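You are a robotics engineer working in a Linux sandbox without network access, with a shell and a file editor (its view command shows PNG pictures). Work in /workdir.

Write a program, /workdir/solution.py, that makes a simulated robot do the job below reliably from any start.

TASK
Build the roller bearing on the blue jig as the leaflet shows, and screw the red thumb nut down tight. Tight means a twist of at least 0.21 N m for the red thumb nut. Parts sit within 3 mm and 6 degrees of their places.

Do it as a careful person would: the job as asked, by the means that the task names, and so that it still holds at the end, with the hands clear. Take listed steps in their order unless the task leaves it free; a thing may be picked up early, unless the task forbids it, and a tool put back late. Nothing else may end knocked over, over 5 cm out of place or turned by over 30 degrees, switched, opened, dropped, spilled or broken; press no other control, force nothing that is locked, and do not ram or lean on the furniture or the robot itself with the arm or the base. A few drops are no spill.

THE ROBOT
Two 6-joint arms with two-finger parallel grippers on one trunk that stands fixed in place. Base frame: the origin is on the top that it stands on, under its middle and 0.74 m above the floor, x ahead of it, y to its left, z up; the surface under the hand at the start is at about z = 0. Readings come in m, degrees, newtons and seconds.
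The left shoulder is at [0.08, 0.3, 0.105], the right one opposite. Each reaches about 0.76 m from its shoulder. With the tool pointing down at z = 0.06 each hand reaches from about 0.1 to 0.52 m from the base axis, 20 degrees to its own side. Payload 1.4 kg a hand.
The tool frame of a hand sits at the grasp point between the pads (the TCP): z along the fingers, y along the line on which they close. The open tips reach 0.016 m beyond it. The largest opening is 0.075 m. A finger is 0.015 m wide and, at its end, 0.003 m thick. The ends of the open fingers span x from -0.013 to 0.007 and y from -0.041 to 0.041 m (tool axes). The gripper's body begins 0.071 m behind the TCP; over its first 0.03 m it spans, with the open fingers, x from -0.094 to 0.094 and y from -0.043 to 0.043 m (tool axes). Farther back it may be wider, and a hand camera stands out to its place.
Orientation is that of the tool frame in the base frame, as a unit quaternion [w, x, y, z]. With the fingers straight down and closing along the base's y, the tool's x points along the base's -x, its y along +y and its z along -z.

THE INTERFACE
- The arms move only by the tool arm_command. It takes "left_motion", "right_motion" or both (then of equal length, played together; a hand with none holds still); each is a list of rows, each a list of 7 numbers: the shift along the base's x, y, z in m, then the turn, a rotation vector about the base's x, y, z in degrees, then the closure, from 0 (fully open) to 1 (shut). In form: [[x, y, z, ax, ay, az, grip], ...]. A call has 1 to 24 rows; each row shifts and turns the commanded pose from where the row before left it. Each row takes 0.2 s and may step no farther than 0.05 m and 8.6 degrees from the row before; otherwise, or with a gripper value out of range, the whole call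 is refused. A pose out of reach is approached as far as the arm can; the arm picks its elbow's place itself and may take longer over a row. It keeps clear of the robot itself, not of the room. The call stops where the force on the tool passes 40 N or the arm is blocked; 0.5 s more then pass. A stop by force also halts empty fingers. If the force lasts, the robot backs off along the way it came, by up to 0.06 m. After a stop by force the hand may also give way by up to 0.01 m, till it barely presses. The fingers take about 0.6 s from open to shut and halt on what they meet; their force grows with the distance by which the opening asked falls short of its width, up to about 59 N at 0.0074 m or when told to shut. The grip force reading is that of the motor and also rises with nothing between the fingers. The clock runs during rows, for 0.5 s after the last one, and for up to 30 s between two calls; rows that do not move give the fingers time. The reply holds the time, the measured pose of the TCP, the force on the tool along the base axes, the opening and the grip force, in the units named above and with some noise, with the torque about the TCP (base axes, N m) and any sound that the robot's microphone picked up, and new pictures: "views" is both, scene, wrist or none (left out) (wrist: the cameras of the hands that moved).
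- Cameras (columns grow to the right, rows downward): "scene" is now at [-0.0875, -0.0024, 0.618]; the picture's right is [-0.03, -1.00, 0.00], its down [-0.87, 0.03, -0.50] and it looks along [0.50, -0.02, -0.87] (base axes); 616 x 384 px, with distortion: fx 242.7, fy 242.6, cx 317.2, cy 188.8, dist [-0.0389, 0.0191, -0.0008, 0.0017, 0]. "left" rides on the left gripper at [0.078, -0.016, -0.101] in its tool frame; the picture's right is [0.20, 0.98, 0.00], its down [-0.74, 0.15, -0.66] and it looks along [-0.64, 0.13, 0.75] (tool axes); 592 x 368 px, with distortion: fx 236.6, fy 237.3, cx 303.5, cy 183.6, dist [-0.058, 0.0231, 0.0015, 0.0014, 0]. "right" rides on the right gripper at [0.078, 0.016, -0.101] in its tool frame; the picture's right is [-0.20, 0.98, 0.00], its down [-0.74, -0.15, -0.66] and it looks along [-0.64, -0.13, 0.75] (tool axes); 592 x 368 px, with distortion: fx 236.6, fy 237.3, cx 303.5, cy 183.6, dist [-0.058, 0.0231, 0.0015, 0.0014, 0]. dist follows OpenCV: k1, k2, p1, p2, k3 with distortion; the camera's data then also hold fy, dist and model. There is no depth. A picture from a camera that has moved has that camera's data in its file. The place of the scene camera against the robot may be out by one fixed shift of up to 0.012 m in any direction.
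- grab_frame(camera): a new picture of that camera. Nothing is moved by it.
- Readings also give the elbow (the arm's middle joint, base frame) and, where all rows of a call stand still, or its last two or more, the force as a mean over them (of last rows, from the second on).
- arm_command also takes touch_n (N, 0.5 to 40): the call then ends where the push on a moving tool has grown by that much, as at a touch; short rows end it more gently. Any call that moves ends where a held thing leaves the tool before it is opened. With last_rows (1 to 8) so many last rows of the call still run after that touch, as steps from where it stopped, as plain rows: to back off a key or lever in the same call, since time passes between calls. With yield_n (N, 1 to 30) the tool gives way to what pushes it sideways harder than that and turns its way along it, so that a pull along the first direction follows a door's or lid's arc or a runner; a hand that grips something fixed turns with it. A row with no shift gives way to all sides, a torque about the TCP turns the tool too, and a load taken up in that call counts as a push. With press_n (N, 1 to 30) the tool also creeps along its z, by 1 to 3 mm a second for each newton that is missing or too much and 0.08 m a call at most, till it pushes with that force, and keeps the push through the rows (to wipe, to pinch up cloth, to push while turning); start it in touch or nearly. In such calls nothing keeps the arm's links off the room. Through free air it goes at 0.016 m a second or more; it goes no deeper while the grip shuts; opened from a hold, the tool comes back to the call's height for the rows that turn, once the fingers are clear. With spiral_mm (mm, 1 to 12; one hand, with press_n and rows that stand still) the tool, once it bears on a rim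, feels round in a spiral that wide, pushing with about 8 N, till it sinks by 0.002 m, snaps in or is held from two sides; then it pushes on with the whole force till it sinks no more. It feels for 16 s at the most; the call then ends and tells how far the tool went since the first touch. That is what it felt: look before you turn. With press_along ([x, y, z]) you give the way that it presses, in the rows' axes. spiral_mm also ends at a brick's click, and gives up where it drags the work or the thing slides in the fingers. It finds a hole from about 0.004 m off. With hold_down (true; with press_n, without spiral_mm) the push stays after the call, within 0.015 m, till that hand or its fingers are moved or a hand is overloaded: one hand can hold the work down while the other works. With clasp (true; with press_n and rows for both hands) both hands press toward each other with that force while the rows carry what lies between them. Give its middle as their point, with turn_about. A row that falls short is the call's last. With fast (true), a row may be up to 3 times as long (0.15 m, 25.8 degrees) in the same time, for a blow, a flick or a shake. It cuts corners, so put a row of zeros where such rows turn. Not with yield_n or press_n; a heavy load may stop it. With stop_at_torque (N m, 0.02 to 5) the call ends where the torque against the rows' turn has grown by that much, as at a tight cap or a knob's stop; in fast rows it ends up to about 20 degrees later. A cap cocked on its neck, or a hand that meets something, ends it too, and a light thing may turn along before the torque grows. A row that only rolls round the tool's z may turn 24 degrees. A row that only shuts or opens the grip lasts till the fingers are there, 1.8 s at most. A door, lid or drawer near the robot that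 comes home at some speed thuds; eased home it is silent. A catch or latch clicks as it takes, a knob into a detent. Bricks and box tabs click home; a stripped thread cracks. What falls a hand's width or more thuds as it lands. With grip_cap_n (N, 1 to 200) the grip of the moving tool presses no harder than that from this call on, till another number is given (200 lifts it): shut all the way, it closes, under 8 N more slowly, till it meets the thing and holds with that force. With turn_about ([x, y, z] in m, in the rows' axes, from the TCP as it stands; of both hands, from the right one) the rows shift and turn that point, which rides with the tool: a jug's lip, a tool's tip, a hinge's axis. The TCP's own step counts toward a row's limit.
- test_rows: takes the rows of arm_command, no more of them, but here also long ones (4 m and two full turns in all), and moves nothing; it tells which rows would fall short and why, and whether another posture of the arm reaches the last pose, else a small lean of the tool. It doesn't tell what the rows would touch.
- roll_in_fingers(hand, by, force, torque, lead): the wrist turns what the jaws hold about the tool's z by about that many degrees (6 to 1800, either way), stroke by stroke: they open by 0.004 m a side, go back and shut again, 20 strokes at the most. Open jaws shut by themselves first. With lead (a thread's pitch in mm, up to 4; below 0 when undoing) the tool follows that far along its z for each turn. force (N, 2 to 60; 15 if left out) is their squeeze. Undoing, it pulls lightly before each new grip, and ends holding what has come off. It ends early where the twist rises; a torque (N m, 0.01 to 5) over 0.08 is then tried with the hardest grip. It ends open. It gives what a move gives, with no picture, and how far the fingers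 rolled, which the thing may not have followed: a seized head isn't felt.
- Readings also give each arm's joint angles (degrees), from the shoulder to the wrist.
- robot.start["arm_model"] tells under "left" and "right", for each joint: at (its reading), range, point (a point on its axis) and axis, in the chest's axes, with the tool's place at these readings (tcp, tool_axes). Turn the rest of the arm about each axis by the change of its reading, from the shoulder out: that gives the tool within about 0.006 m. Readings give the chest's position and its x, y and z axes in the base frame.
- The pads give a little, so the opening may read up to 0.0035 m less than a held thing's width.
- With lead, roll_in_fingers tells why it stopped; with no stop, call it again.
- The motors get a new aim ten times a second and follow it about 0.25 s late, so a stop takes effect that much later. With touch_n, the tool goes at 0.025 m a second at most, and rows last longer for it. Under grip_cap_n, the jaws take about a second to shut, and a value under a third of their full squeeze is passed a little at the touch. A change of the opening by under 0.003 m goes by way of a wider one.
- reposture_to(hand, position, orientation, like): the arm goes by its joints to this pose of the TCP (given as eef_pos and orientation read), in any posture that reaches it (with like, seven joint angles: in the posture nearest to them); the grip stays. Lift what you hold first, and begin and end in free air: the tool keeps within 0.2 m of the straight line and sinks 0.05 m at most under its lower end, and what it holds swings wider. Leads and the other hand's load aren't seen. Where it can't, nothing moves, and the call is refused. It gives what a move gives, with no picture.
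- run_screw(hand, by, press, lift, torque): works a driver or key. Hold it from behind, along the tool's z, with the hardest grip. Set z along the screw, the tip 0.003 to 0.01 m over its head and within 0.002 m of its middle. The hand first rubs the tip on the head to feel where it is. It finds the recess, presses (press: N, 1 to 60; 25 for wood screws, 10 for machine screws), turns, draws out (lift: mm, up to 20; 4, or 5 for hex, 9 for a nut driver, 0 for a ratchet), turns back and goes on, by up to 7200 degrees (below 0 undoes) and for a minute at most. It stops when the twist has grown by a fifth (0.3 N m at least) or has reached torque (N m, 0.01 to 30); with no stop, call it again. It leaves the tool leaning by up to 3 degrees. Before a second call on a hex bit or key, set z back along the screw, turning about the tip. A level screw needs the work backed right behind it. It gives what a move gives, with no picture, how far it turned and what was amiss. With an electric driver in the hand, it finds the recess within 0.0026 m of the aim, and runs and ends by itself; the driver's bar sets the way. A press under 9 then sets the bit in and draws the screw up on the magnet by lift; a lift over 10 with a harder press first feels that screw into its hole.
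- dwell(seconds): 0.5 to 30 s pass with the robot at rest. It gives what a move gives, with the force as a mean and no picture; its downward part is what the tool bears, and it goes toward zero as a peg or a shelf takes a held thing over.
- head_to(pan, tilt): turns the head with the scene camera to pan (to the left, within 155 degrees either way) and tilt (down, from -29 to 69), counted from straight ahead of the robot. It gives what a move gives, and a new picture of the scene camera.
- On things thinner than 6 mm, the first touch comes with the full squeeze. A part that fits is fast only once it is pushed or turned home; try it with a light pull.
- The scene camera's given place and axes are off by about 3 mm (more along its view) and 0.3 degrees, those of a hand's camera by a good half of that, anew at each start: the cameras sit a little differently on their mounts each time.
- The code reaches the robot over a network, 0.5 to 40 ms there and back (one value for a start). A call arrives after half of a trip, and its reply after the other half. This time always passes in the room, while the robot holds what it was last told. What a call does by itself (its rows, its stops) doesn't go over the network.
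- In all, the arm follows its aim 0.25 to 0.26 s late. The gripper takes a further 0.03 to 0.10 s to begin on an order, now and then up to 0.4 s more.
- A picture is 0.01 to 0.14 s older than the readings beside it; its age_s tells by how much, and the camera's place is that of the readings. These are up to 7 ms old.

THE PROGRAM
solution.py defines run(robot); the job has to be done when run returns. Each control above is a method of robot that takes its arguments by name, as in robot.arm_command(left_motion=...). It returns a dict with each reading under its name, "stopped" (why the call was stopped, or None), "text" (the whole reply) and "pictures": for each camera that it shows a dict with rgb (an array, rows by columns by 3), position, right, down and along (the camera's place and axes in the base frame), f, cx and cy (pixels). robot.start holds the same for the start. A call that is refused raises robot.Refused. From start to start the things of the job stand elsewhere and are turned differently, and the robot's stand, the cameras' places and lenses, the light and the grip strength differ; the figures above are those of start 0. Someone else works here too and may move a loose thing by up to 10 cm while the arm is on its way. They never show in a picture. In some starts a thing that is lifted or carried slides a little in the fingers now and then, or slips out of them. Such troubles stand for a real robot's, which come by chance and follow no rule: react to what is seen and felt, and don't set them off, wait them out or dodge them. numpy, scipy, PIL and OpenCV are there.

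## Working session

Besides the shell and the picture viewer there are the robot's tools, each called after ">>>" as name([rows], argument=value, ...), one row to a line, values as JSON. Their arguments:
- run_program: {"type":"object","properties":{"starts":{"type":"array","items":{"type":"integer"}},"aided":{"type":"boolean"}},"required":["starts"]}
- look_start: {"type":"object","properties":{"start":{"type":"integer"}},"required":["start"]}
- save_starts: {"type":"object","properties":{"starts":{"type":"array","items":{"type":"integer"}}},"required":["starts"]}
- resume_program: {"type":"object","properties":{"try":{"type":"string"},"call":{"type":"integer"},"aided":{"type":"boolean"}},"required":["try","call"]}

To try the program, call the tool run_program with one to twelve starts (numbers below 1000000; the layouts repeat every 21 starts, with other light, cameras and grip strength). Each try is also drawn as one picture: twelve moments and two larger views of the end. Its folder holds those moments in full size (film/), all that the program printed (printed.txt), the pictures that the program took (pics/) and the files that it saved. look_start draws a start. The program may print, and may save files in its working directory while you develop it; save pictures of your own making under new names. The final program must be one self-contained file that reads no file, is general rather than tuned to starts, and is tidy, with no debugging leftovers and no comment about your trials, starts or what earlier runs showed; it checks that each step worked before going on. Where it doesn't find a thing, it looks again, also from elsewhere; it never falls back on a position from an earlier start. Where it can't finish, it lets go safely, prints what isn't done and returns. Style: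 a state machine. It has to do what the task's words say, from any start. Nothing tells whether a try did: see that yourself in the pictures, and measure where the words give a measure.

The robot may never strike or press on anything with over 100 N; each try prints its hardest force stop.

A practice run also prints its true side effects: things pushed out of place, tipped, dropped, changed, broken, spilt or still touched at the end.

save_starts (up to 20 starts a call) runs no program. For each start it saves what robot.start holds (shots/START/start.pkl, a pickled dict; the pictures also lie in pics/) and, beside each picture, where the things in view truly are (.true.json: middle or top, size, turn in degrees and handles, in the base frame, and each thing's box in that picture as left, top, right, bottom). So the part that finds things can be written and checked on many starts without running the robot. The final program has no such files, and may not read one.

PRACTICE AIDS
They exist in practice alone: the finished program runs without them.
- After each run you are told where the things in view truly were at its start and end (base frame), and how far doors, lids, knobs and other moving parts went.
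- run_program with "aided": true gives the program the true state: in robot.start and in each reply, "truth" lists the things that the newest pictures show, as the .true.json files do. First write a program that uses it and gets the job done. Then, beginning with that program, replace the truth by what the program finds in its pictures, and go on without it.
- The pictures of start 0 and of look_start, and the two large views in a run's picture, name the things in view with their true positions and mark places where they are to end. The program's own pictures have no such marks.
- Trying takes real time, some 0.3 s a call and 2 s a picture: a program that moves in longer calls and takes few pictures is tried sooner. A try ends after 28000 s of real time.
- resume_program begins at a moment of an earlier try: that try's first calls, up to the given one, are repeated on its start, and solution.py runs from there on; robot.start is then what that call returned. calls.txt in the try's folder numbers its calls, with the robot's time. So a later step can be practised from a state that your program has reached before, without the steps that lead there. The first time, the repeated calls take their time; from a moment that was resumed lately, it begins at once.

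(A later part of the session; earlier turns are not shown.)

>>> run_program(starts=[1,2,4,8,9,13])

```text
start 1: the program ran to its end; ended at 127 s after 45 calls; force stops 0; side effects: none; picture: runs/007_start1/film.png
truly, at the start (base frame, m): bearing roller middle [0.2, -0.022, 0.013], turned 37.0 degrees; bearing roller middle [0.229, 0.047, 0.013], turned 94.0 degrees; bearing roller middle [0.439, -0.025, 0.013], turned 6.0 degrees; bearing roller middle [0.551, -0.164, 0.013], turned 70.0 degrees; bearing roller middle [0.398, -0.084, 0.013], turned 27.0 degrees; bearing roller middle [0.108, 0.003, 0.013], turned 28.0 degrees; bearing roller middle [0.115, 0.147, 0.013], turned -97.0 degrees; bearing roller middle [0.411, -0.265, 0.013], turned -48.0 degrees; bearing roller middle [0.24, -0.23, 0.013], turned 154.0 degrees; bearing roller middle [0.297, 0.017, 0.013], turned -137.0 degrees; bearing roller middle [0.158, -0.03, 0.013], turned 67.0 degrees; bearing roller middle [0.402, -0.215, 0.013], turned -143.0 degrees; ribbed inner ring middle [0.194, 0.2, 0.016], turned -9.0 degrees; brass cage middle [0.35, 0.315, 0.013], turned -83.0 degrees; wide outer ring middle [0.374, 0.475, 0.018], turned 77.0 degrees; thin angle ring middle [0.221, 0.383, 0.007], turned 82.0 degrees
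truly, at the end (base frame, m): bearing roller middle [0.2, -0.022, 0.013], turned 37.0 degrees; bearing roller middle [0.229, 0.047, 0.013], turned 94.0 degrees; bearing roller middle [0.439, -0.025, 0.013], turned 6.0 degrees; bearing roller middle [0.551, -0.164, 0.013], turned 70.0 degrees; bearing roller middle [0.398, -0.084, 0.013], turned 27.0 degrees; bearing roller middle [0.108, 0.003, 0.013], turned 28.0 degrees; bearing roller middle [0.115, 0.147, 0.013], turned -97.0 degrees; bearing roller middle [0.411, -0.265, 0.013], turned -48.0 degrees; bearing roller middle [0.24, -0.23, 0.013], turned 154.0 degrees; bearing roller middle [0.297, 0.017, 0.013], turned -137.0 degrees; bearing roller middle [0.158, -0.03, 0.013], turned 67.0 degrees; bearing roller middle [0.402, -0.215, 0.013], turned -143.0 degrees; ribbed inner ring middle [0.194, 0.2, 0.016], turned -9.0 degrees; brass cage middle [0.35, 0.315, 0.013], turned -83.0 degrees; thin angle ring middle [0.221, 0.383, 0.007], turned 82.0 degrees; clamp disc middle [0.446, 0.068, 0.005], turned 135.0 degrees
3  0.84 -0.03 -0.47  0.23 -0.48] [ 0.67 -1.66  0.91 -0.28 -1.02 -0.4 ] [ 1. -1.  1. -1. -1. -1.]
left [-51.  24. -11.  65.  -4.  36.] [-0.32  0.34 -0.42  0.22  0.19  0.02] [-0.07  0.79 -1.17 -0.64  0.64  1.15] [-1.  1. -1. -1.  1.  1.]
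centre 0 [-51.59  24.58 -11.06  65.25  -3.43  36.38]
centre -0.7 [-51.45  24.52 -10.68  65.19  -3.51  36.  ]
centre 0.7 [-51.57  24.6  -10.58  65.22  -3.4   35.97]
right [ 61.  25. -12.  57.  13.  52.] [ 0.5  -0.02  0.33 -0.25  0.07  0.12] [-0.1   1.22 -1.38 -0.75  0.73  0.88] [ 1.  1. -1. -1.  1.  1.]
right [ 46. -19.  32.  65.   7.  65.] [-0.07 -0.66  0.31  0.23  0.32 -0.03] [-0.25 -0.18  0.34  0.67 -0.76  0.94] [-1. -1.  1.  1. -1.  1.]
right [53.  3. 21. 40.  7. 85.] [-0.25  0.44  0.47 -0.39 -0.14  0.17] [ 0.3   0.77 -1.75 -0.43 -0.53  0.77] [ 1.  1. -1. -1. -1.  1.]
right [ 70.  28. -19.  70.  -6.  39.] [ 0.07 -0.67  0.35 -0.82  0.11  0.71] [ 0.16  1.57 -1.96  1.56 -0.67 -1.08] [ 1.  1. -1.  1. -1. -1.]
right [39.  8. 15. 75.  8. 51.] [ 0.12  0.86 -0.49  0.62 -0.25  0.34] [-0.39 -1.24  0.92  0.69  1.    0.48] [-1. -1.  1.  1.  1.  1.]
right [ 73.  16.  -3.  64.  -9. 104.] [ 0.13 -0.23  0.76 -0.61  0.38 -0.36] [ 0.05  1.6  -2.62  0.06 -1.03  0.94] [ 1.  1. -1. -1. -1.  1.]
right [  45.   20.   -7.   64.    3. -100.] [ 0.18  0.55 -1.3   0.33  0.11  0.53] [-0.54  0.98 -0.87  0.55  0.81 -1.4 ] [-1.  1. -1.  1.  1. -1.]
right [ 21.   8.   1.  82.  -1. -82.] [ 0.05 -0.09  0.77 -0.28 -0.29  0.03] [-0.53 -0.89  0.01  1.16 -0.62  0.8 ] [-1. -1.  1.  1. -1.  1.]
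right [56.  6.  8. 74.  2. 10.] [-0.31  0.15 -0.61  0.88  0.35 -0.83] [ 0.4  -1.07  0.85 -1.    0.5   1.64] [ 1. -1.  1. -1.  1.  1.]
right [63. 14.  4. 47.  4. 59.] [-0.   -0.03  0.02  0.39 -0.13 -0.02] [ 0.31  1.17 -1.28 -1.12  0.74  1.41] [ 1.  1. -1. -1.  1.  1.]
right [40. 15.  8. 75. 11. 92.] [-0.11  0.2   0.26 -0.1  -0.25  0.51] [-0.41  0.96  0.4   1.17  0.94  0.9 ] [-1.  1.  1.  1.  1.  1.]
right [ 46.   5.   8.  71.  -6. -53.] [-0.12  0.45 -0.89 -0.11  0.15 -0.13] [ 0.43 -1.47 -0.39 -0.9  -0.86 -1.11] [ 1. -1. -1. -1. -1. -1.]
right [ 43.  44. -42.  81.   8. -88.] [ 0.1  -0.77  1.67 -1.11 -0.01  0.06] [-0.54  1.79 -2.95  2.25  0.88 -1.21] [-1.  1. -1.  1.  1. -1.]
right [ 62.  -3.  25.  69. -12.  56.] [-0.39 -0.07 -0.21 -0.36  0.28 -0.57] [ 0.78 -1.26  0.69 -0.57 -1.1   1.61] [ 1. -1.  1. -1. -1.  1.]
centre 0 [ 61.58  -3.5   25.49  68.28 -11.91  55.29]
centre -0.7 [ 61.39  -3.47  25.51  68.32 -11.79  55.09]
centre 0.7 [ 61.45  -3.57  25.61  68.17 -11.88  55.08]

start 2: the program ran to its end; ended at 109 s after 35 calls; force stops 0; side effects: none; picture: runs/007_start2/film.png
truly, at the start (base frame, m): bearing roller middle [0.459, -0.132, 0.013], turned -45.0 degrees; bearing roller middle [0.151, -0.349, 0.013], turned -13.0 degrees; bearing roller middle [0.53, -0.526, 0.013], turned 161.0 degrees; bearing roller middle [0.11, -0.182, 0.013], turned -136.0 degrees; bearing roller middle [0.347, -0.599, 0.013], turned 31.0 degrees; bearing roller middle [0.211, -0.536, 0.013], turned -65.0 degrees; bearing roller middle [0.459, -0.299, 0.013], turned -171.0 degrees; bearing roller middle [0.202, -0.377, 0.013], turned -124.0 degrees; bearing roller middle [0.401, -0.508, 0.013], turned 14.0 degrees; bearing roller middle [0.472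, -0.067, 0.013], turned -57.0 degrees; bearing roller middle [0.21, -0.207, 0.013], turned 124.0 degrees; bearing roller middle [0.38, -0.589, 0.013], turned 91.0 degrees; ribbed inner ring middle [0.183, 0.17, 0.016], turned -85.0 degrees; brass cage middle [0.172, -0.04, 0.013], turned -47.0 degrees; wide outer ring middle [0.382, 0.097, 0.018], turned 98.0 degrees; thin angle ring middle [0.385, -0.046, 0.007], turned -66.0 degrees
truly, at the end (base frame, m): bearing roller middle [0.459, -0.132, 0.013], turned -45.0 degrees; bearing roller middle [0.151, -0.349, 0.013], turned -13.0 degrees; bearing roller middle [0.53, -0.526, 0.013], turned 161.0 degrees; bearing roller middle [0.11, -0.182, 0.013], turned -136.0 degrees; bearing roller middle [0.347, -0.599, 0.013], turned 31.0 degrees; bearing roller middle [0.459, -0.299, 0.013], turned -171.0 degrees; bearing roller middle [0.202, -0.377, 0.013], turned -124.0 degrees; bearing roller middle [0.401, -0.508, 0.013], turned 14.0 degrees; bearing roller middle [0.472, -0.067, 0.013], turned -57.0 degrees; bearing roller middle [0.21, -0.207, 0.013], turned 124.0 degrees; bearing roller middle [0.38, -0.589, 0.013], turned 91.0 degrees; ribbed inner ring middle [0.183, 0.17, 0.016], turned -85.0 degrees; brass cage middle [0.172, -0.04, 0.013], turned -47.0 degrees; wide outer ring middle [0.382, 0.097, 0.018], turned 98.0 degrees; thin angle ring middle [0.385, -0.046, 0.007], turned -66.0 degrees; clamp disc middle [0.45, -0.434, 0.005], turned 126.0 degrees
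[ 0.325 -0.179  0.   ] [-0.213 -0.037  0.   ]
left [-50.  28. -14.  66. -16.  28.] [-0.39 -0.    0.46 -0.12 -0.21  0.01] [-0.01  1.2  -1.51 -0.67 -0.59  0.79] [-1.  1. -1. -1. -1.  1.]
centre 0 [-50.79  28.2  -13.3   65.91 -16.21  27.61]
centre -0.7 [-50.7   28.23 -13.31  65.89 -16.08  27.49]
centre 0.7 [-50.88  28.14 -13.21  65.87 -16.21  27.6 ]
right [ 19.  -6.  16.  74.  -9. -92.] [ 0.16 -0.25  0.2   0.37  0.07  0.17] [ 0.24 -1.02  0.9   0.53 -0.87 -1.17] [ 1. -1.  1.  1. -1. -1.]
right [-16.   7.  14.  74.  -9. -62.] [-0.19  0.32  0.34  0.86 -0.49  0.44] [-0.27  0.88 -1.39 -0.33 -0.36  1.27] [-1.  1. -1.  1. -1.  1.]
right [ 41. -19.  38.  69. -18.  71.] [ 0.04 -0.48  0.09 -0.26  0.03 -0.16] [ 0.25 -0.61  0.87 -0.75 -0.88  1.56] [ 1. -1.  1. -1. -1.  1.]
right [  10.   11.    2.   84.   -5. -108.] [ 0.03 -0.11  0.2  -0.26  0.37  0.4 ] [-0.36  1.08 -1.49  0.9   0.43 -1.52] [-1.  1. -1.  1.  1. -1.]
right [-29. -21.  34.  64.  12.  87.] [ 0.24 -0.24  0.1  -0.07 -0.31  0.26] [-0.59 -0.51  0.79 -0.76  0.85  1.25] [-1. -1.  1. -1.  1.  1.]
right [-28.  -9.  26.  77.   6. -87.] [ 0.09  0.39 -0.35  0.28 -0.19  0.22] [ 0.17  0.66 -1.09  0.54 -0.69 -1.62] [ 1.  1. -1.  1. -1. -1.]
right [ 23. -28.  44.  57.  -7. -90.] [-0.35 -0.13 -0.2   0.1   0.54 -1.65] [ 0.61 -0.46  1.02 -0.88 -1.29  0.09] [ 1. -1.  1. -1. -1. -1.]
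right [-8. 10.  8. 75.  4. 94.] [ 0.14 -0.16  0.11 -0.15  0.04  0.13] [-0.66  0.94 -1.3   0.78  0.72  1.2 ] [-1.  1. -1.  1.  1.  1.]
right [-16.   5.  18.  79.   5. -84.] [-0.15  0.62  0.05  0.21  0.13  1.  ] [-0.46 -1.12  0.91  0.52  0.6  -1.4 ] [-1. -1.  1.  1.  1. -1.]
right [ 35. -10.  23.  54.   2. 111.] [ 0.12  0.13 -0.13  0.36 -0.63 -0.32] [ 0.38 -1.06  1.05 -1.21 -0.5   1.56] [ 1. -1.  1. -1. -1.  1.]
right [ -25.   -2.   30.   60.  -13. -100.] [-0.14  0.31 -0.03  0.14  0.17  0.47] [-0.37  0.58  1.04  0.44 -0.86 -1.57] [-1.  1.  1.  1. -1. -1.]
right [ -13.  -10.   24.   73.    2. -103.] [ 0.06 -0.24 -0.11 -0.39 -0.29 -0.42] [ 0.36 -0.77 -1.16  0.88  0.93 -1.01] [ 1. -1. -1.  1.  1. -1.]
right [31.  9. 11. 70.  2. 89.] [-0.13 -0.48  0.46 -0.67  1.13 -0.23] [ 0.51  1.16 -1.66 -0.43 -0.29  1.69] [ 1.  1. -1. -1.  1.  1.]
right [ -7. -10.  31.  55.   5.  70.] [-0.32  0.18  0.48  0.22 -0.03 -0.21] [-0.09  0.83  0.55 -0.85  0.87 -0.93] [-1.  1.  1. -1.  1. -1.]
centre 0 [-7.6  -9.49 31.41 55.43  5.29 70.09]
centre -0.7 [-7.5  -9.74 31.44 55.4   5.22 70.1 ]
centre 0.7 [-7.61 -9.81 31.49 55.33  5.33 70.03]

start 4: the program ran to its end; ended at 132 s after 45 calls; force stops 0; side effects: none; picture: runs/007_start4/film.png
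truly, at the start (base frame, m): bearing roller middle [0.318, 0.066, 0.013], turned 87.0 degrees; bearing roller middle [0.236, 0.153, 0.013], turned 171.0 degrees; bearing roller middle [0.448, 0.04, 0.013], turned -78.0 degrees; bearing roller middle [0.359, -0.06, 0.013], turned -38.0 degrees; bearing roller middle [0.325, -0.158, 0.013], turned -61.0 degrees; bearing roller middle [0.183, 0.183, 0.013], turned -175.0 degrees; bearing roller middle [0.264, 0.115, 0.013], turned -95.0 degrees; bearing roller middle [0.078, -0.102, 0.013], turned -96.0 degrees; bearing roller middle [0.389, 0.296, 0.013], turned 84.0 degrees; bearing roller middle [0.428, -0.066, 0.013], turned -77.0 degrees; bearing roller middle [0.093, 0.112, 0.013], turned -168.0 degrees; bearing roller middle [0.146, 0.092, 0.013], turned -74.0 degrees; ribbed inner ring middle [0.383, 0.487, 0.016], turned 19.0 degrees; brass cage middle [0.535, 0.123, 0.013], turned -102.0 degrees; wide outer ring middle [0.618, 0.423, 0.018], turned -47.0 degrees; thin angle ring middle [0.319, 0.357, 0.007], turned 149.0 degrees
truly, at the end (base frame, m): bearing roller middle [0.318, 0.066, 0.013], turned 87.0 degrees; bearing roller middle [0.236, 0.153, 0.013], turned 171.0 degrees; bearing roller middle [0.448, 0.04, 0.013], turned -78.0 degrees; bearing roller middle [0.359, -0.06, 0.013], turned -38.0 degrees; bearing roller middle [0.325, -0.158, 0.013], turned -61.0 degrees; bearing roller middle [0.183, 0.183, 0.013], turned -175.0 degrees; bearing roller middle [0.264, 0.115, 0.013], turned -95.0 degrees; bearing roller middle [0.078, -0.102, 0.013], turned -96.0 degrees; bearing roller middle [0.389, 0.296, 0.013], turned 84.0 degrees; bearing roller middle [0.428, -0.066, 0.013], turned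 -77.0 degrees; bearing roller middle [0.093, 0.112, 0.013], turned -168.0 degrees; bearing roller middle [0.146, 0.092, 0.013], turned -74.0 degrees; brass cage middle [0.535, 0.123, 0.013], turned -102.0 degrees; thin angle ring middle [0.319, 0.357, 0.007], turned 149.0 degrees; clamp disc middle [0.202, -0.211, 0.005], turned -150.0 degrees; red thumb nut middle [0.366, 0.001, 0.008], turned -132.0 degrees
.87  0.59 -1.16 -0.9  -1.41] [-1.  1.  1. -1. -1. -1.]
left [ -73.   17.    2.   68.    8. -100.] [-0.65 -0.05  0.65 -0.6  -0.18 -0.22] [ 0.43  0.92 -1.65  1.27  0.85 -1.14] [-1.  1. -1.  1.  1. -1.]
centre 0 [ -74.19   16.79    2.85   67.99    8.3  -101.2 ]
centre -0.7 [ -74.18   16.72    2.99   67.91    8.26 -101.12]
centre 0.7 [ -74.32   16.8     3.28   67.95    8.4  -101.2 ]
right [ 57.  41. -35.  71.   3.  27.] [ 0.38 -0.3   1.09 -0.64 -0.05  0.85] [ 0.02  1.5  -2.06  1.54  0.85  0.15] [ 1.  1. -1.  1.  1.  1.]
right [64. 15.  9. 74.  4. 29.] [-0.2   0.3   0.1   0.98  0.27  0.29] [ 0.6  -1.2   0.95  0.36  0.57  0.71] [ 1. -1.  1.  1.  1.  1.]
right [63.  2. 14. 65.  0.  2.] [ 0.46  0.   -0.49  0.51  0.25  0.2 ] [-0.57 -1.11  1.47 -1.26 -0.64 -1.2 ] [-0.876 -1.     1.    -1.    -1.    -1.   ]
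right [ 54.  37. -31.  72.  -2.  29.] [ 0.1   0.26 -0.9   0.04 -0.01  0.13] [-0.53  1.16 -0.84  0.62 -0.55  0.67] [-1.  1. -1.  1. -1.  1.]
right [ 80.  -5.  16.  83. -11.  -5.] [ 0.24 -0.44  0.24  0.33  0.31 -0.23] [ 0.3  -0.67  1.09  0.3  -0.86 -0.91] [ 1. -1.  1.  1. -1. -1.]
right [ 54.  23. -17.  83.   9.  16.] [-0.53  0.38  0.3  -1.24 -0.21 -0.44] [ 0.02  0.85 -1.41  0.13  0.86  1.14] [-1.  1. -1. -1.  1.  1.]
right [ 56.  41. -37.  66.  13.  52.] [ 0.3  -0.45  0.31 -0.63 -0.19  0.32] [ 0.08  1.41 -1.62 -0.48  0.98  0.69] [ 1.  1. -1. -1.  1.  1.]
right [ 58.  19.  -2.  77.  -3. -79.] [-0.39  0.61  0.13 -0.08  0.02 -0.01] [ 0.55 -1.42  1.03  0.48 -0.79 -0.97] [ 1. -1.  1.  1. -1. -1.]
right [58. 12. 10. 41.  7. 84.] [ 0.25  0.26 -0.19  0.62 -0.16 -0.26] [ 0.18 -1.49  1.25 -1.28  1.09  1.05] [ 1. -1.  1. -1.  1.  1.]
right [ 64.  47. -50.  82.  -6.  38.] [ 0.17 -0.37  0.44 -1.17  0.05  0.17] [ 0.27  1.65 -1.97  1.62 -0.83 -1.14] [ 1.  1. -1.  1. -1. -1.]
right [65. 14.  9. 76.  9. 55.] [-0.04  0.23 -0.33 -0.11  0.07  0.02] [ 0.36 -1.64  1.53 -0.99  0.96  0.95] [ 1. -1.  1. -1.  1.  1.]
right [ 76.  26. -17.  67.  -9. 102.] [ 0.36 -0.09 -0.86  0.22 -0.14 -0.11] [-0.01  1.62 -0.98 -1.25 -0.67  1.07] [ 1.  1. -1. -1. -1.  1.]
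right [ 41.  35. -29.  71.   3. -99.] [ 0.31  0.62 -0.72  1.08  0.13  0.29] [-0.44  0.98 -0.52  0.2   0.86 -1.39] [-1.  1. -1.  1.  1. -1.]
right [ 42.  11.  -3.  83.  -1. -83.] [-0.1   0.03 -0.51  0.38 -0.08 -0.06] [ 0.2  -1.6   1.94  0.14 -0.63  1.1 ] [ 1. -1.  1.  1. -1.  1.]
centre 0 [ 42.04  11.    -3.15  83.23  -0.49 -82.9 ]
centre -0.7 [ 41.89  11.31  -3.48  83.1   -0.49 -82.99]
centre 0.7 [ 42.    11.5   -3.59  83.09  -0.48 -82.89]

start 8: the program ran to its end; ended at 134 s after 46 calls; force stops 0; side effects: none; picture: runs/007_start8/film.png
truly, at the start (base frame, m): bearing roller middle [0.573, -0.084, 0.013], turned -121.0 degrees; bearing roller middle [0.359, -0.223, 0.013], turned 51.0 degrees; bearing roller middle [0.528, 0.066, 0.013], turned 119.0 degrees; bearing roller middle [0.084, -0.027, 0.013], turned -139.0 degrees; bearing roller middle [0.213, 0.132, 0.013], turned -180.0 degrees; bearing roller middle [0.465, 0.163, 0.013], turned 42.0 degrees; bearing roller middle [0.315, -0.24, 0.013], turned 45.0 degrees; bearing roller middle [0.34, -0.183, 0.013], turned 155.0 degrees; bearing roller middle [0.375, -0.161, 0.013], turned 174.0 degrees; bearing roller middle [0.168, -0.229, 0.013], turned -65.0 degrees; bearing roller middle [0.214, -0.253, 0.013], turned 102.0 degrees; bearing roller middle [0.472, -0.2, 0.013], turned 52.0 degrees; ribbed inner ring middle [0.626, 0.06, 0.016], turned -59.0 degrees; brass cage middle [0.543, -0.209, 0.013], turned 93.0 degrees; wide outer ring middle [0.802, -0.09, 0.018], turned -46.0 degrees; thin angle ring middle [0.748, 0.12, 0.007], turned 81.0 degrees
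truly, at the end (base frame, m): bearing roller middle [0.573, -0.084, 0.013], turned -121.0 degrees; bearing roller middle [0.359, -0.223, 0.013], turned 51.0 degrees; bearing roller middle [0.528, 0.066, 0.013], turned 119.0 degrees; bearing roller middle [0.084, -0.027, 0.013], turned -139.0 degrees; bearing roller middle [0.213, 0.132, 0.013], turned -180.0 degrees; bearing roller middle [0.465, 0.163, 0.013], turned 42.0 degrees; bearing roller middle [0.315, -0.24, 0.013], turned 45.0 degrees; bearing roller middle [0.34, -0.183, 0.013], turned 155.0 degrees; bearing roller middle [0.375, -0.161, 0.013], turned 174.0 degrees; bearing roller middle [0.168, -0.229, 0.013], turned -65.0 degrees; bearing roller middle [0.214, -0.253, 0.013], turned 102.0 degrees; bearing roller middle [0.472, -0.2, 0.013], turned 52.0 degrees; ribbed inner ring middle [0.626, 0.06, 0.016], turned -59.0 degrees; brass cage middle [0.543, -0.209, 0.013], turned 93.0 degrees; wide outer ring middle [0.802, -0.09, 0.018], turned -46.0 degrees; thin angle ring middle [0.748, 0.12, 0.007], turned 81.0 degrees
.   3. -14.] [-0.18  0.08 -0.04 -0.12 -0.13 -0.2 ] [ 0.51  1.28 -1.22  1.08 -0.84 -1.18] [ 1.  1. -1.  1. -1. -1.]
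left [-55.  18.   1.  71. -10.   4.] [ 0.28  0.15 -0.22  0.12  0.24  0.41] [-0.48 -1.49  1.01 -1.06 -1.12  0.88] [-1. -1.  1. -1. -1.  1.]
centre 0 [-54.82  17.96   0.51  70.71  -9.71   4.53]
centre -0.7 [-54.58  18.     0.5   70.73  -9.61   4.5 ]
centre 0.7 [-54.6   17.97   0.48  70.67  -9.69   4.61]
right [30. 20. -5. 64. -2. 30.] [ 0.19 -0.44  0.91  0.01  0.14  0.37] [ 0.21  1.09  0.25  0.85 -0.94  0.63] [ 1.  1.  1.  1. -1.  1.]
right [50. -8. 18. 79. 10. 15.] [-0.2  -0.59 -0.23  0.08 -0.12 -0.46] [ 0.6  -0.61  0.75  0.76  0.92 -0.54] [ 1. -1.  1.  1.  1. -1.]
right [ 40.  -1.  24.  51.  -7. -92.] [ 0.31  0.21 -0.17 -0.09 -0.15  0.49] [-0.71  0.75  0.85 -0.81 -0.76 -1.17] [-1.  1.  1. -1. -1. -1.]
right [35. 14.  3. 53. 12. 55.] [-0.16 -0.37  0.82 -0.32  0.01 -0.34] [-0.46  1.19 -1.87  1.11  0.88  1.34] [-1.  1. -1.  1.  1.  1.]
right [ 62. -21.  33.  65.   6.  68.] [-0.19 -0.71  0.28  0.05  0.14  0.15] [ 0.73 -0.08  0.52  0.96 -0.94  1.09] [ 1. -1.  1.  1. -1.  1.]
right [42. -2. 25. 39.  6. 86.] [-0.3   0.08  0.25 -0.43 -0.19  0.09] [-0.2   0.99 -1.87 -0.4  -0.71  1.05] [-1.  1. -1. -1. -1.  1.]
right [44. 20. -8. 67. -7. 42.] [ 0.23 -0.45  0.21 -0.51  0.11 -0.02] [ 0.44  1.46 -2.01  1.49 -1.01 -1.  ] [ 1.  1. -1.  1. -1. -1.]
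right [55.  7. 17. 75.  8. 54.] [-0.03  0.94 -0.18  0.77 -0.11 -0.04] [ 0.54 -1.23  0.78  0.56  0.99  1.11] [ 1. -1.  1.  1.  1.  1.]
right [ 62.  10.   5.  63. -10. 106.] [ 0.13 -0.13  0.05 -0.26 -0.    0.11] [ 0.4   1.46 -2.   -0.27 -0.97  0.99] [ 1.  1. -1. -1. -1.  1.]
right [32. 19. -7. 77.  2.  8.] [-0.16  0.21 -0.34 -0.1   0.29  0.22] [-0.13  1.21 -1.65  0.89  0.67 -1.23] [-1.  1. -1.  1.  1. -1.]
right [ 64. -28.  41.  52.   2.  64.] [ 0.24 -0.52 -0.12  0.81 -0.18 -0.07] [ 0.2  -0.43  0.85 -1.16 -0.79  1.09] [ 1. -1.  1. -1. -1.  1.]
right [ 33.  -8.  28.  64.  12. -33.] [ 0.2   0.79 -0.45  0.13 -0.16  0.19] [-0.38  0.48 -1.3   0.73  0.91 -1.35] [-1.  1. -1.  1.  1. -1.]
right [ 25.  20. -10.  75.  -6. -52.] [ 0.15 -0.12  0.03 -0.18  0.21 -0.41] [-0.48  0.84 -1.47  0.95 -1.05 -0.89] [-1.  1. -1.  1. -1. -1.]
right [ 29.   1.  18.  66.   9. -97.] [-0.36  0.46  0.07 -0.23  0.02 -0.24] [ 0.63 -1.04  0.74 -0.69  0.85 -0.77] [ 1. -1.  1. -1.  1. -1.]
centre 0 [ 28.91   0.99  18.5   65.3    8.61 -97.89]
centre -0.7 [ 28.77   1.08  18.51  65.41   8.49 -97.87]
centre 0.7 [ 28.76   1.    18.52  65.43   8.51 -97.91]

start 9: the program ran to its end; ended at 140 s after 46 calls; force stops 0; side effects: none; picture: runs/007_start9/film.png
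truly, at the start (base frame, m): bearing roller middle [0.436, 0.072, 0.013], turned 25.0 degrees; bearing roller middle [0.429, -0.04, 0.013], turned 17.0 degrees; bearing roller middle [0.221, 0.192, 0.013], turned 67.0 degrees; bearing roller middle [0.093, 0.085, 0.013], turned -73.0 degrees; bearing roller middle [0.232, 0.137, 0.013], turned 2.0 degrees; bearing roller middle [0.123, -0.019, 0.013], turned -156.0 degrees; bearing roller middle [0.329, -0.122, 0.013], turned 87.0 degrees; bearing roller middle [0.227, 0.345, 0.013], turned -75.0 degrees; bearing roller middle [0.497, -0.001, 0.013], turned 150.0 degrees; bearing roller middle [0.462, -0.108, 0.013], turned -21.0 degrees; bearing roller middle [0.195, -0.023, 0.013], turned -145.0 degrees; bearing roller middle [0.182, 0.103, 0.013], turned -52.0 degrees; ribbed inner ring middle [0.437, 0.187, 0.016], turned 146.0 degrees; brass cage middle [0.322, 0.441, 0.013], turned 86.0 degrees; wide outer ring middle [0.046, 0.493, 0.018], turned 62.0 degrees; thin angle ring middle [0.437, 0.349, 0.007], turned 1.0 degrees
truly, at the end (base frame, m): bearing roller middle [0.436, 0.072, 0.013], turned 25.0 degrees; bearing roller middle [0.429, -0.04, 0.013], turned 17.0 degrees; bearing roller middle [0.221, 0.192, 0.013], turned 67.0 degrees; bearing roller middle [0.093, 0.085, 0.013], turned -73.0 degrees; bearing roller middle [0.232, 0.137, 0.013], turned 2.0 degrees; bearing roller middle [0.123, -0.019, 0.013], turned -156.0 degrees; bearing roller middle [0.329, -0.122, 0.013], turned 87.0 degrees; bearing roller middle [0.227, 0.345, 0.013], turned -75.0 degrees; bearing roller middle [0.497, -0.001, 0.013], turned 150.0 degrees; bearing roller middle [0.462, -0.108, 0.013], turned -21.0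 degrees; bearing roller middle [0.195, -0.023, 0.013], turned -145.0 degrees; bearing roller middle [0.182, 0.103, 0.013], turned -52.0 degrees; ribbed inner ring middle [0.437, 0.187, 0.016], turned 146.0 degrees; brass cage middle [0.322, 0.441, 0.013], turned 86.0 degrees; wide outer ring middle [0.046, 0.493, 0.018], turned 62.0 degrees; thin angle ring middle [0.437, 0.349, 0.007], turned 1.0 degrees
9 -0.05 -0.2  -0.08] [-0.64 -0.55  1.18 -1.08 -0.79 -1.05] [-1. -1.  1. -1. -1. -1.]
left [-61.  28. -13.  73.   8. -99.] [-0.59 -0.35 -0.1  -0.13  0.08 -0.06] [ 0.04  1.11 -0.76  0.66  1.   -1.02] [-1.  1. -1.  1.  1. -1.]
centre 0 [-61.37  27.51 -13.57  73.02   8.31 -99.73]
centre -0.7 [-61.31  27.47 -13.6   73.01   8.3  -99.71]
centre 0.7 [-61.42  27.6  -13.63  73.26   8.39 -99.79]
right [ 67.  56. -62.  83.   3.  27.] [ 0.78 -0.27  0.16 -0.26  0.45  0.29] [-0.38  1.47 -1.21  1.16  0.35  0.71] [ 1.  1. -1.  1.  1.  1.]
right [52. 26. -6. 78.  4. 28.] [ 0.1  -0.09  0.39 -0.02 -0.4   0.08] [-0.21 -0.99  0.32 -0.78  0.89  0.72] [-1. -1.  1. -1.  1.  1.]
right [65. 10.  5. 66.  0.  2.] [-0.35  0.06 -0.47  0.13  0.31  0.5 ] [ 0.21 -1.08  0.9  -0.91 -0.83 -1.14] [ 1. -1.  1. -1. -1. -1.]
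right [ 64.  44. -43.  77.  -2.  29.] [ 0.23  0.05 -0.05  0.15 -0.03 -0.38] [-0.41  1.34 -1.11  0.93 -0.71  1.12] [-0.333  1.    -1.     1.    -1.     1.   ]
right [ 65.   4.   7.  82. -12.  -8.] [-0.3  -0.15 -0.3   1.    0.32  0.11] [ 0.4  -0.91  1.07 -0.02 -1.04 -1.11] [ 1. -1.  1.  1. -1. -1.]
right [ 60.  25.  -7.  57.  -7. -92.] [ 0.39  0.23  0.11  0.3  -0.08  0.2 ] [-0.57  1.12 -1.23 -1.17  0.84 -1.27] [-1.  1. -1. -1.  1. -1.]
right [ 68.  50. -56.  83.   7.  64.] [-0.06 -0.67  0.69 -1.04  0.08 -0.29] [ 0.37  1.86 -1.89  1.32  0.74  1.3 ] [ 1.  1. -1.  1.  1.  1.]
right [ 48.  30. -18.  82.  -3. -78.] [-0.16  0.57  0.26  0.55  0.11  0.04] [-0.29 -1.52  0.71  0.45 -1.06 -1.25] [-1. -1.  1.  1. -1. -1.]
right [60. 21. -1. 44.  7. 84.] [ 0.03  0.    0.52 -0.34 -0.25  0.04] [ 0.32 -1.35  0.27 -0.74  1.02  1.17] [ 1. -1.  1. -1.  1.  1.]
right [ 53.  44. -45.  77.   3. -97.] [ 0.12 -0.25  0.65 -0.48 -0.23 -0.02] [-0.46  1.91 -2.33  1.48 -0.79 -1.22] [-1.  1. -1.  1. -1. -1.]
right [57.  3. 12. 73.  2. 10.] [ 0.16 -0.33 -0.25 -0.25 -0.3   0.24] [ 0.17 -1.02  0.68 -0.59 -0.56  0.94] [ 1. -1.  1. -1. -1.  1.]
right [64. 11.  8. 47.  4. 59.] [-0.09  0.93 -0.58  0.07  0.23 -0.13] [ 0.31  0.91 -1.54 -0.73  0.71  1.15] [ 1.  1. -1. -1.  1.  1.]
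right [ 62.  49. -50.  84.  12. -29.] [ 0.04 -1.    1.23 -0.67 -0.09  0.1 ] [-0.46  2.19 -2.94  2.01  0.87 -1.32] [-1.  1. -1.  1.  1. -1.]
right [ 53.  33. -16.  82.  11.  93.] [-0.22  0.48  0.32 -0.46 -0.18 -0.16] [-0.23 -1.6   0.28 -0.25 -0.68  1.27] [-1. -1.  1. -1. -1.  1.]
centre 0 [ 52.53  33.19 -15.79  81.31  11.02  93.38]
centre -0.7 [ 52.66  33.17 -15.76  81.34  11.07  93.37]
centre 0.7 [ 52.68  33.08 -15.64  81.15  10.99  93.49]

start 13: the program ran to its end; ended at 130 s after 46 calls; force stops 0; side effects: none; picture: runs/007_start13/film.png
truly, at the start (base frame, m): bearing roller middle [0.459, 0.257, 0.013], turned 28.0 degrees; bearing roller middle [0.375, -0.18, 0.013], turned 145.0 degrees; bearing roller middle [0.074, 0.115, 0.013], turned -137.0 degrees; bearing roller middle [0.488, 0.057, 0.013], turned 79.0 degrees; bearing roller middle [0.303, 0.36, 0.013], turned -82.0 degrees; bearing roller middle [0.346, 0.365, 0.013], turned 155.0 degrees; bearing roller middle [0.466, -0.085, 0.013], turned -67.0 degrees; bearing roller middle [0.169, 0.025, 0.013], turned 121.0 degrees; bearing roller middle [0.417, 0.105, 0.013], turned 129.0 degrees; bearing roller middle [0.429, 0.068, 0.013], turned -111.0 degrees; bearing roller middle [0.26, -0.133, 0.013], turned -62.0 degrees; bearing roller middle [0.212, 0.249, 0.013], turned -51.0 degrees; ribbed inner ring middle [0.314, 0.483, 0.016], turned 2.0 degrees; brass cage middle [0.162, 0.16, 0.013], turned -136.0 degrees; wide outer ring middle [0.455, 0.564, 0.018], turned -75.0 degrees; thin angle ring middle [0.129, 0.475, 0.007], turned 22.0 degrees
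truly, at the end (base frame, m): bearing roller middle [0.375, -0.18, 0.013], turned 145.0 degrees; bearing roller middle [0.074, 0.115, 0.013], turned -137.0 degrees; bearing roller middle [0.488, 0.057, 0.013], turned 79.0 degrees; bearing roller middle [0.466, -0.085, 0.013], turned -67.0 degrees; bearing roller middle [0.169, 0.025, 0.013], turned 121.0 degrees; bearing roller middle [0.417, 0.105, 0.013], turned 129.0 degrees; bearing roller middle [0.429, 0.068, 0.013], turned -111.0 degrees; bearing roller middle [0.26, -0.133, 0.013], turned -62.0 degrees; bearing roller middle [0.212, 0.249, 0.013], turned -51.0 degrees; brass cage middle [0.162, 0.16, 0.013], turned -136.0 degrees; thin angle ring middle [0.129, 0.475, 0.007], turned 22.0 degrees; clamp disc middle [0.46, 0.168, 0.005], turned -101.0 degrees; red thumb nut middle [0.524, -0.031, 0.008], turned -11.0 degrees
 -42.] [-0.11 -0.68  0.51 -0.17  0.01 -0.03] [-0.37 -0.15  0.69 -1.12 -0.99 -1.5 ] [-1. -1.  1. -1. -1. -1.]
left [-60.  28. -13.  73.   8. -99.] [-0.44  0.34 -0.32 -0.12 -0.   -0.23] [ 0.04  0.63 -1.13  1.21  1.05 -1.27] [-1.  1. -1.  1.  1. -1.]
centre 0 [-60.91  27.93 -13.08  72.6    8.3  -99.88]
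centre -0.7 [-60.77  27.88 -13.09  72.62   8.23 -99.81]
centre 0.7 [ -60.83   28.    -13.19   72.72    8.4  -100.  ]
right [ 68.  37. -33.  77.   0.   0.] [ 0.72 -0.46  0.98 -0.2   1.14  0.54] [-0.32  1.66 -2.03  1.1  -0.34  0.46] [ 1.  1. -1.  1.  1.  1.]
right [ 59.  17.   3.  69. -10.   4.] [ 0.45  0.25  0.84 -0.76  0.36 -0.1 ] [-0.51 -1.21 -0.24 -0.1  -0.88  0.73] [-1. -1.  1. -1. -1.  1.]
right [59. 18. -3. 63. -2. 29.] [-0.08  0.35 -0.61  0.5  -0.8  -0.74] [-0.43  1.18 -1.12 -0.83  0.8   1.44] [-1.  1. -1. -1.  1.  1.]
right [ 64.  50. -49.  62.   7.  83.] [-0.35 -0.24  0.01 -0.1  -0.44 -0.08] [ 0.25  1.52 -1.32 -0.58  1.01  1.3 ] [ 1.  1. -1. -1.  1.  1.]
right [68.  5. 11. 64. -7. 44.] [ 0.24 -0.17 -0.84  0.97  0.24  0.68] [-0.1  -0.96  0.85  0.07 -1.01 -1.46] [ 1. -1.  1.  1. -1. -1.]
right [ 76.  38. -35.  73.  -8. 100.] [-0.15 -0.41  0.88 -0.97  0.03 -0.31] [ 0.12  1.86 -2.2   1.34 -0.97  1.59] [ 1.  1. -1.  1. -1.  1.]
right [ 53.  46. -47.  78.   3. -97.] [ 0.03  0.49 -1.05  0.35 -0.29  0.36] [-0.4   1.25 -0.88  0.69  1.16 -1.61] [-1.  1. -1.  1.  1. -1.]
right [57.  3. 11. 74.  2. 10.] [-0.34  0.16 -0.59  0.38  0.57 -0.11] [ 0.42 -1.17  1.19 -0.99  0.59  1.6 ] [ 1. -1.  1. -1.  1.  1.]
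right [64. 12.  7. 47.  4. 59.] [-0.06  0.13  0.33 -0.19  0.32  0.01] [ 0.38  1.27 -1.53 -0.68  0.75  1.56] [ 1.  1. -1. -1.  1.  1.]
right [59. 28. -9. 46. 16. 60.] [-0.36 -0.03  0.36 -0.76 -0.31  0.6 ] [-0.03  1.34 -1.79  0.03  1.16  0.96] [-1.  1. -1. -1.  1.  1.]
right [45.  6.  8. 70. 14. 14.] [ 0.18 -0.    0.1  -0.12 -0.12 -0.19] [-0.32 -1.12  0.92  0.92 -0.84 -1.32] [-1. -1.  1.  1. -1. -1.]
right [54. 24. -7. 50. 16. 86.] [ 0.06  0.3  -0.87  0.96  0.1  -0.36] [ 0.31  1.03 -0.81 -1.16  0.97  1.5 ] [ 1.  1. -1. -1.  1.  1.]
right [ 80.  34. -25.  60. -12.  99.] [ 0.68 -0.4   0.59 -0.52  0.67  0.38] [-0.36  1.52 -1.66  1.4  -1.55  1.01] [ 1.  1. -1.  1. -1.  1.]
right [ 52.   6.   9.  66.   2. -49.] [ 0.17  0.43 -0.    0.62 -0.03 -0.08] [-0.43 -1.55  0.95  0.62  1.03 -1.29] [-1. -1.  1.  1.  1. -1.]
centre 0 [ 52.68   6.78   9.18  66.68   1.57 -49.91]
centre -0.7 [ 52.92   6.83   9.16  66.63   1.51 -49.81]
centre 0.7 [ 52.89   6.72   9.2   66.69   1.62 -49.98]
```

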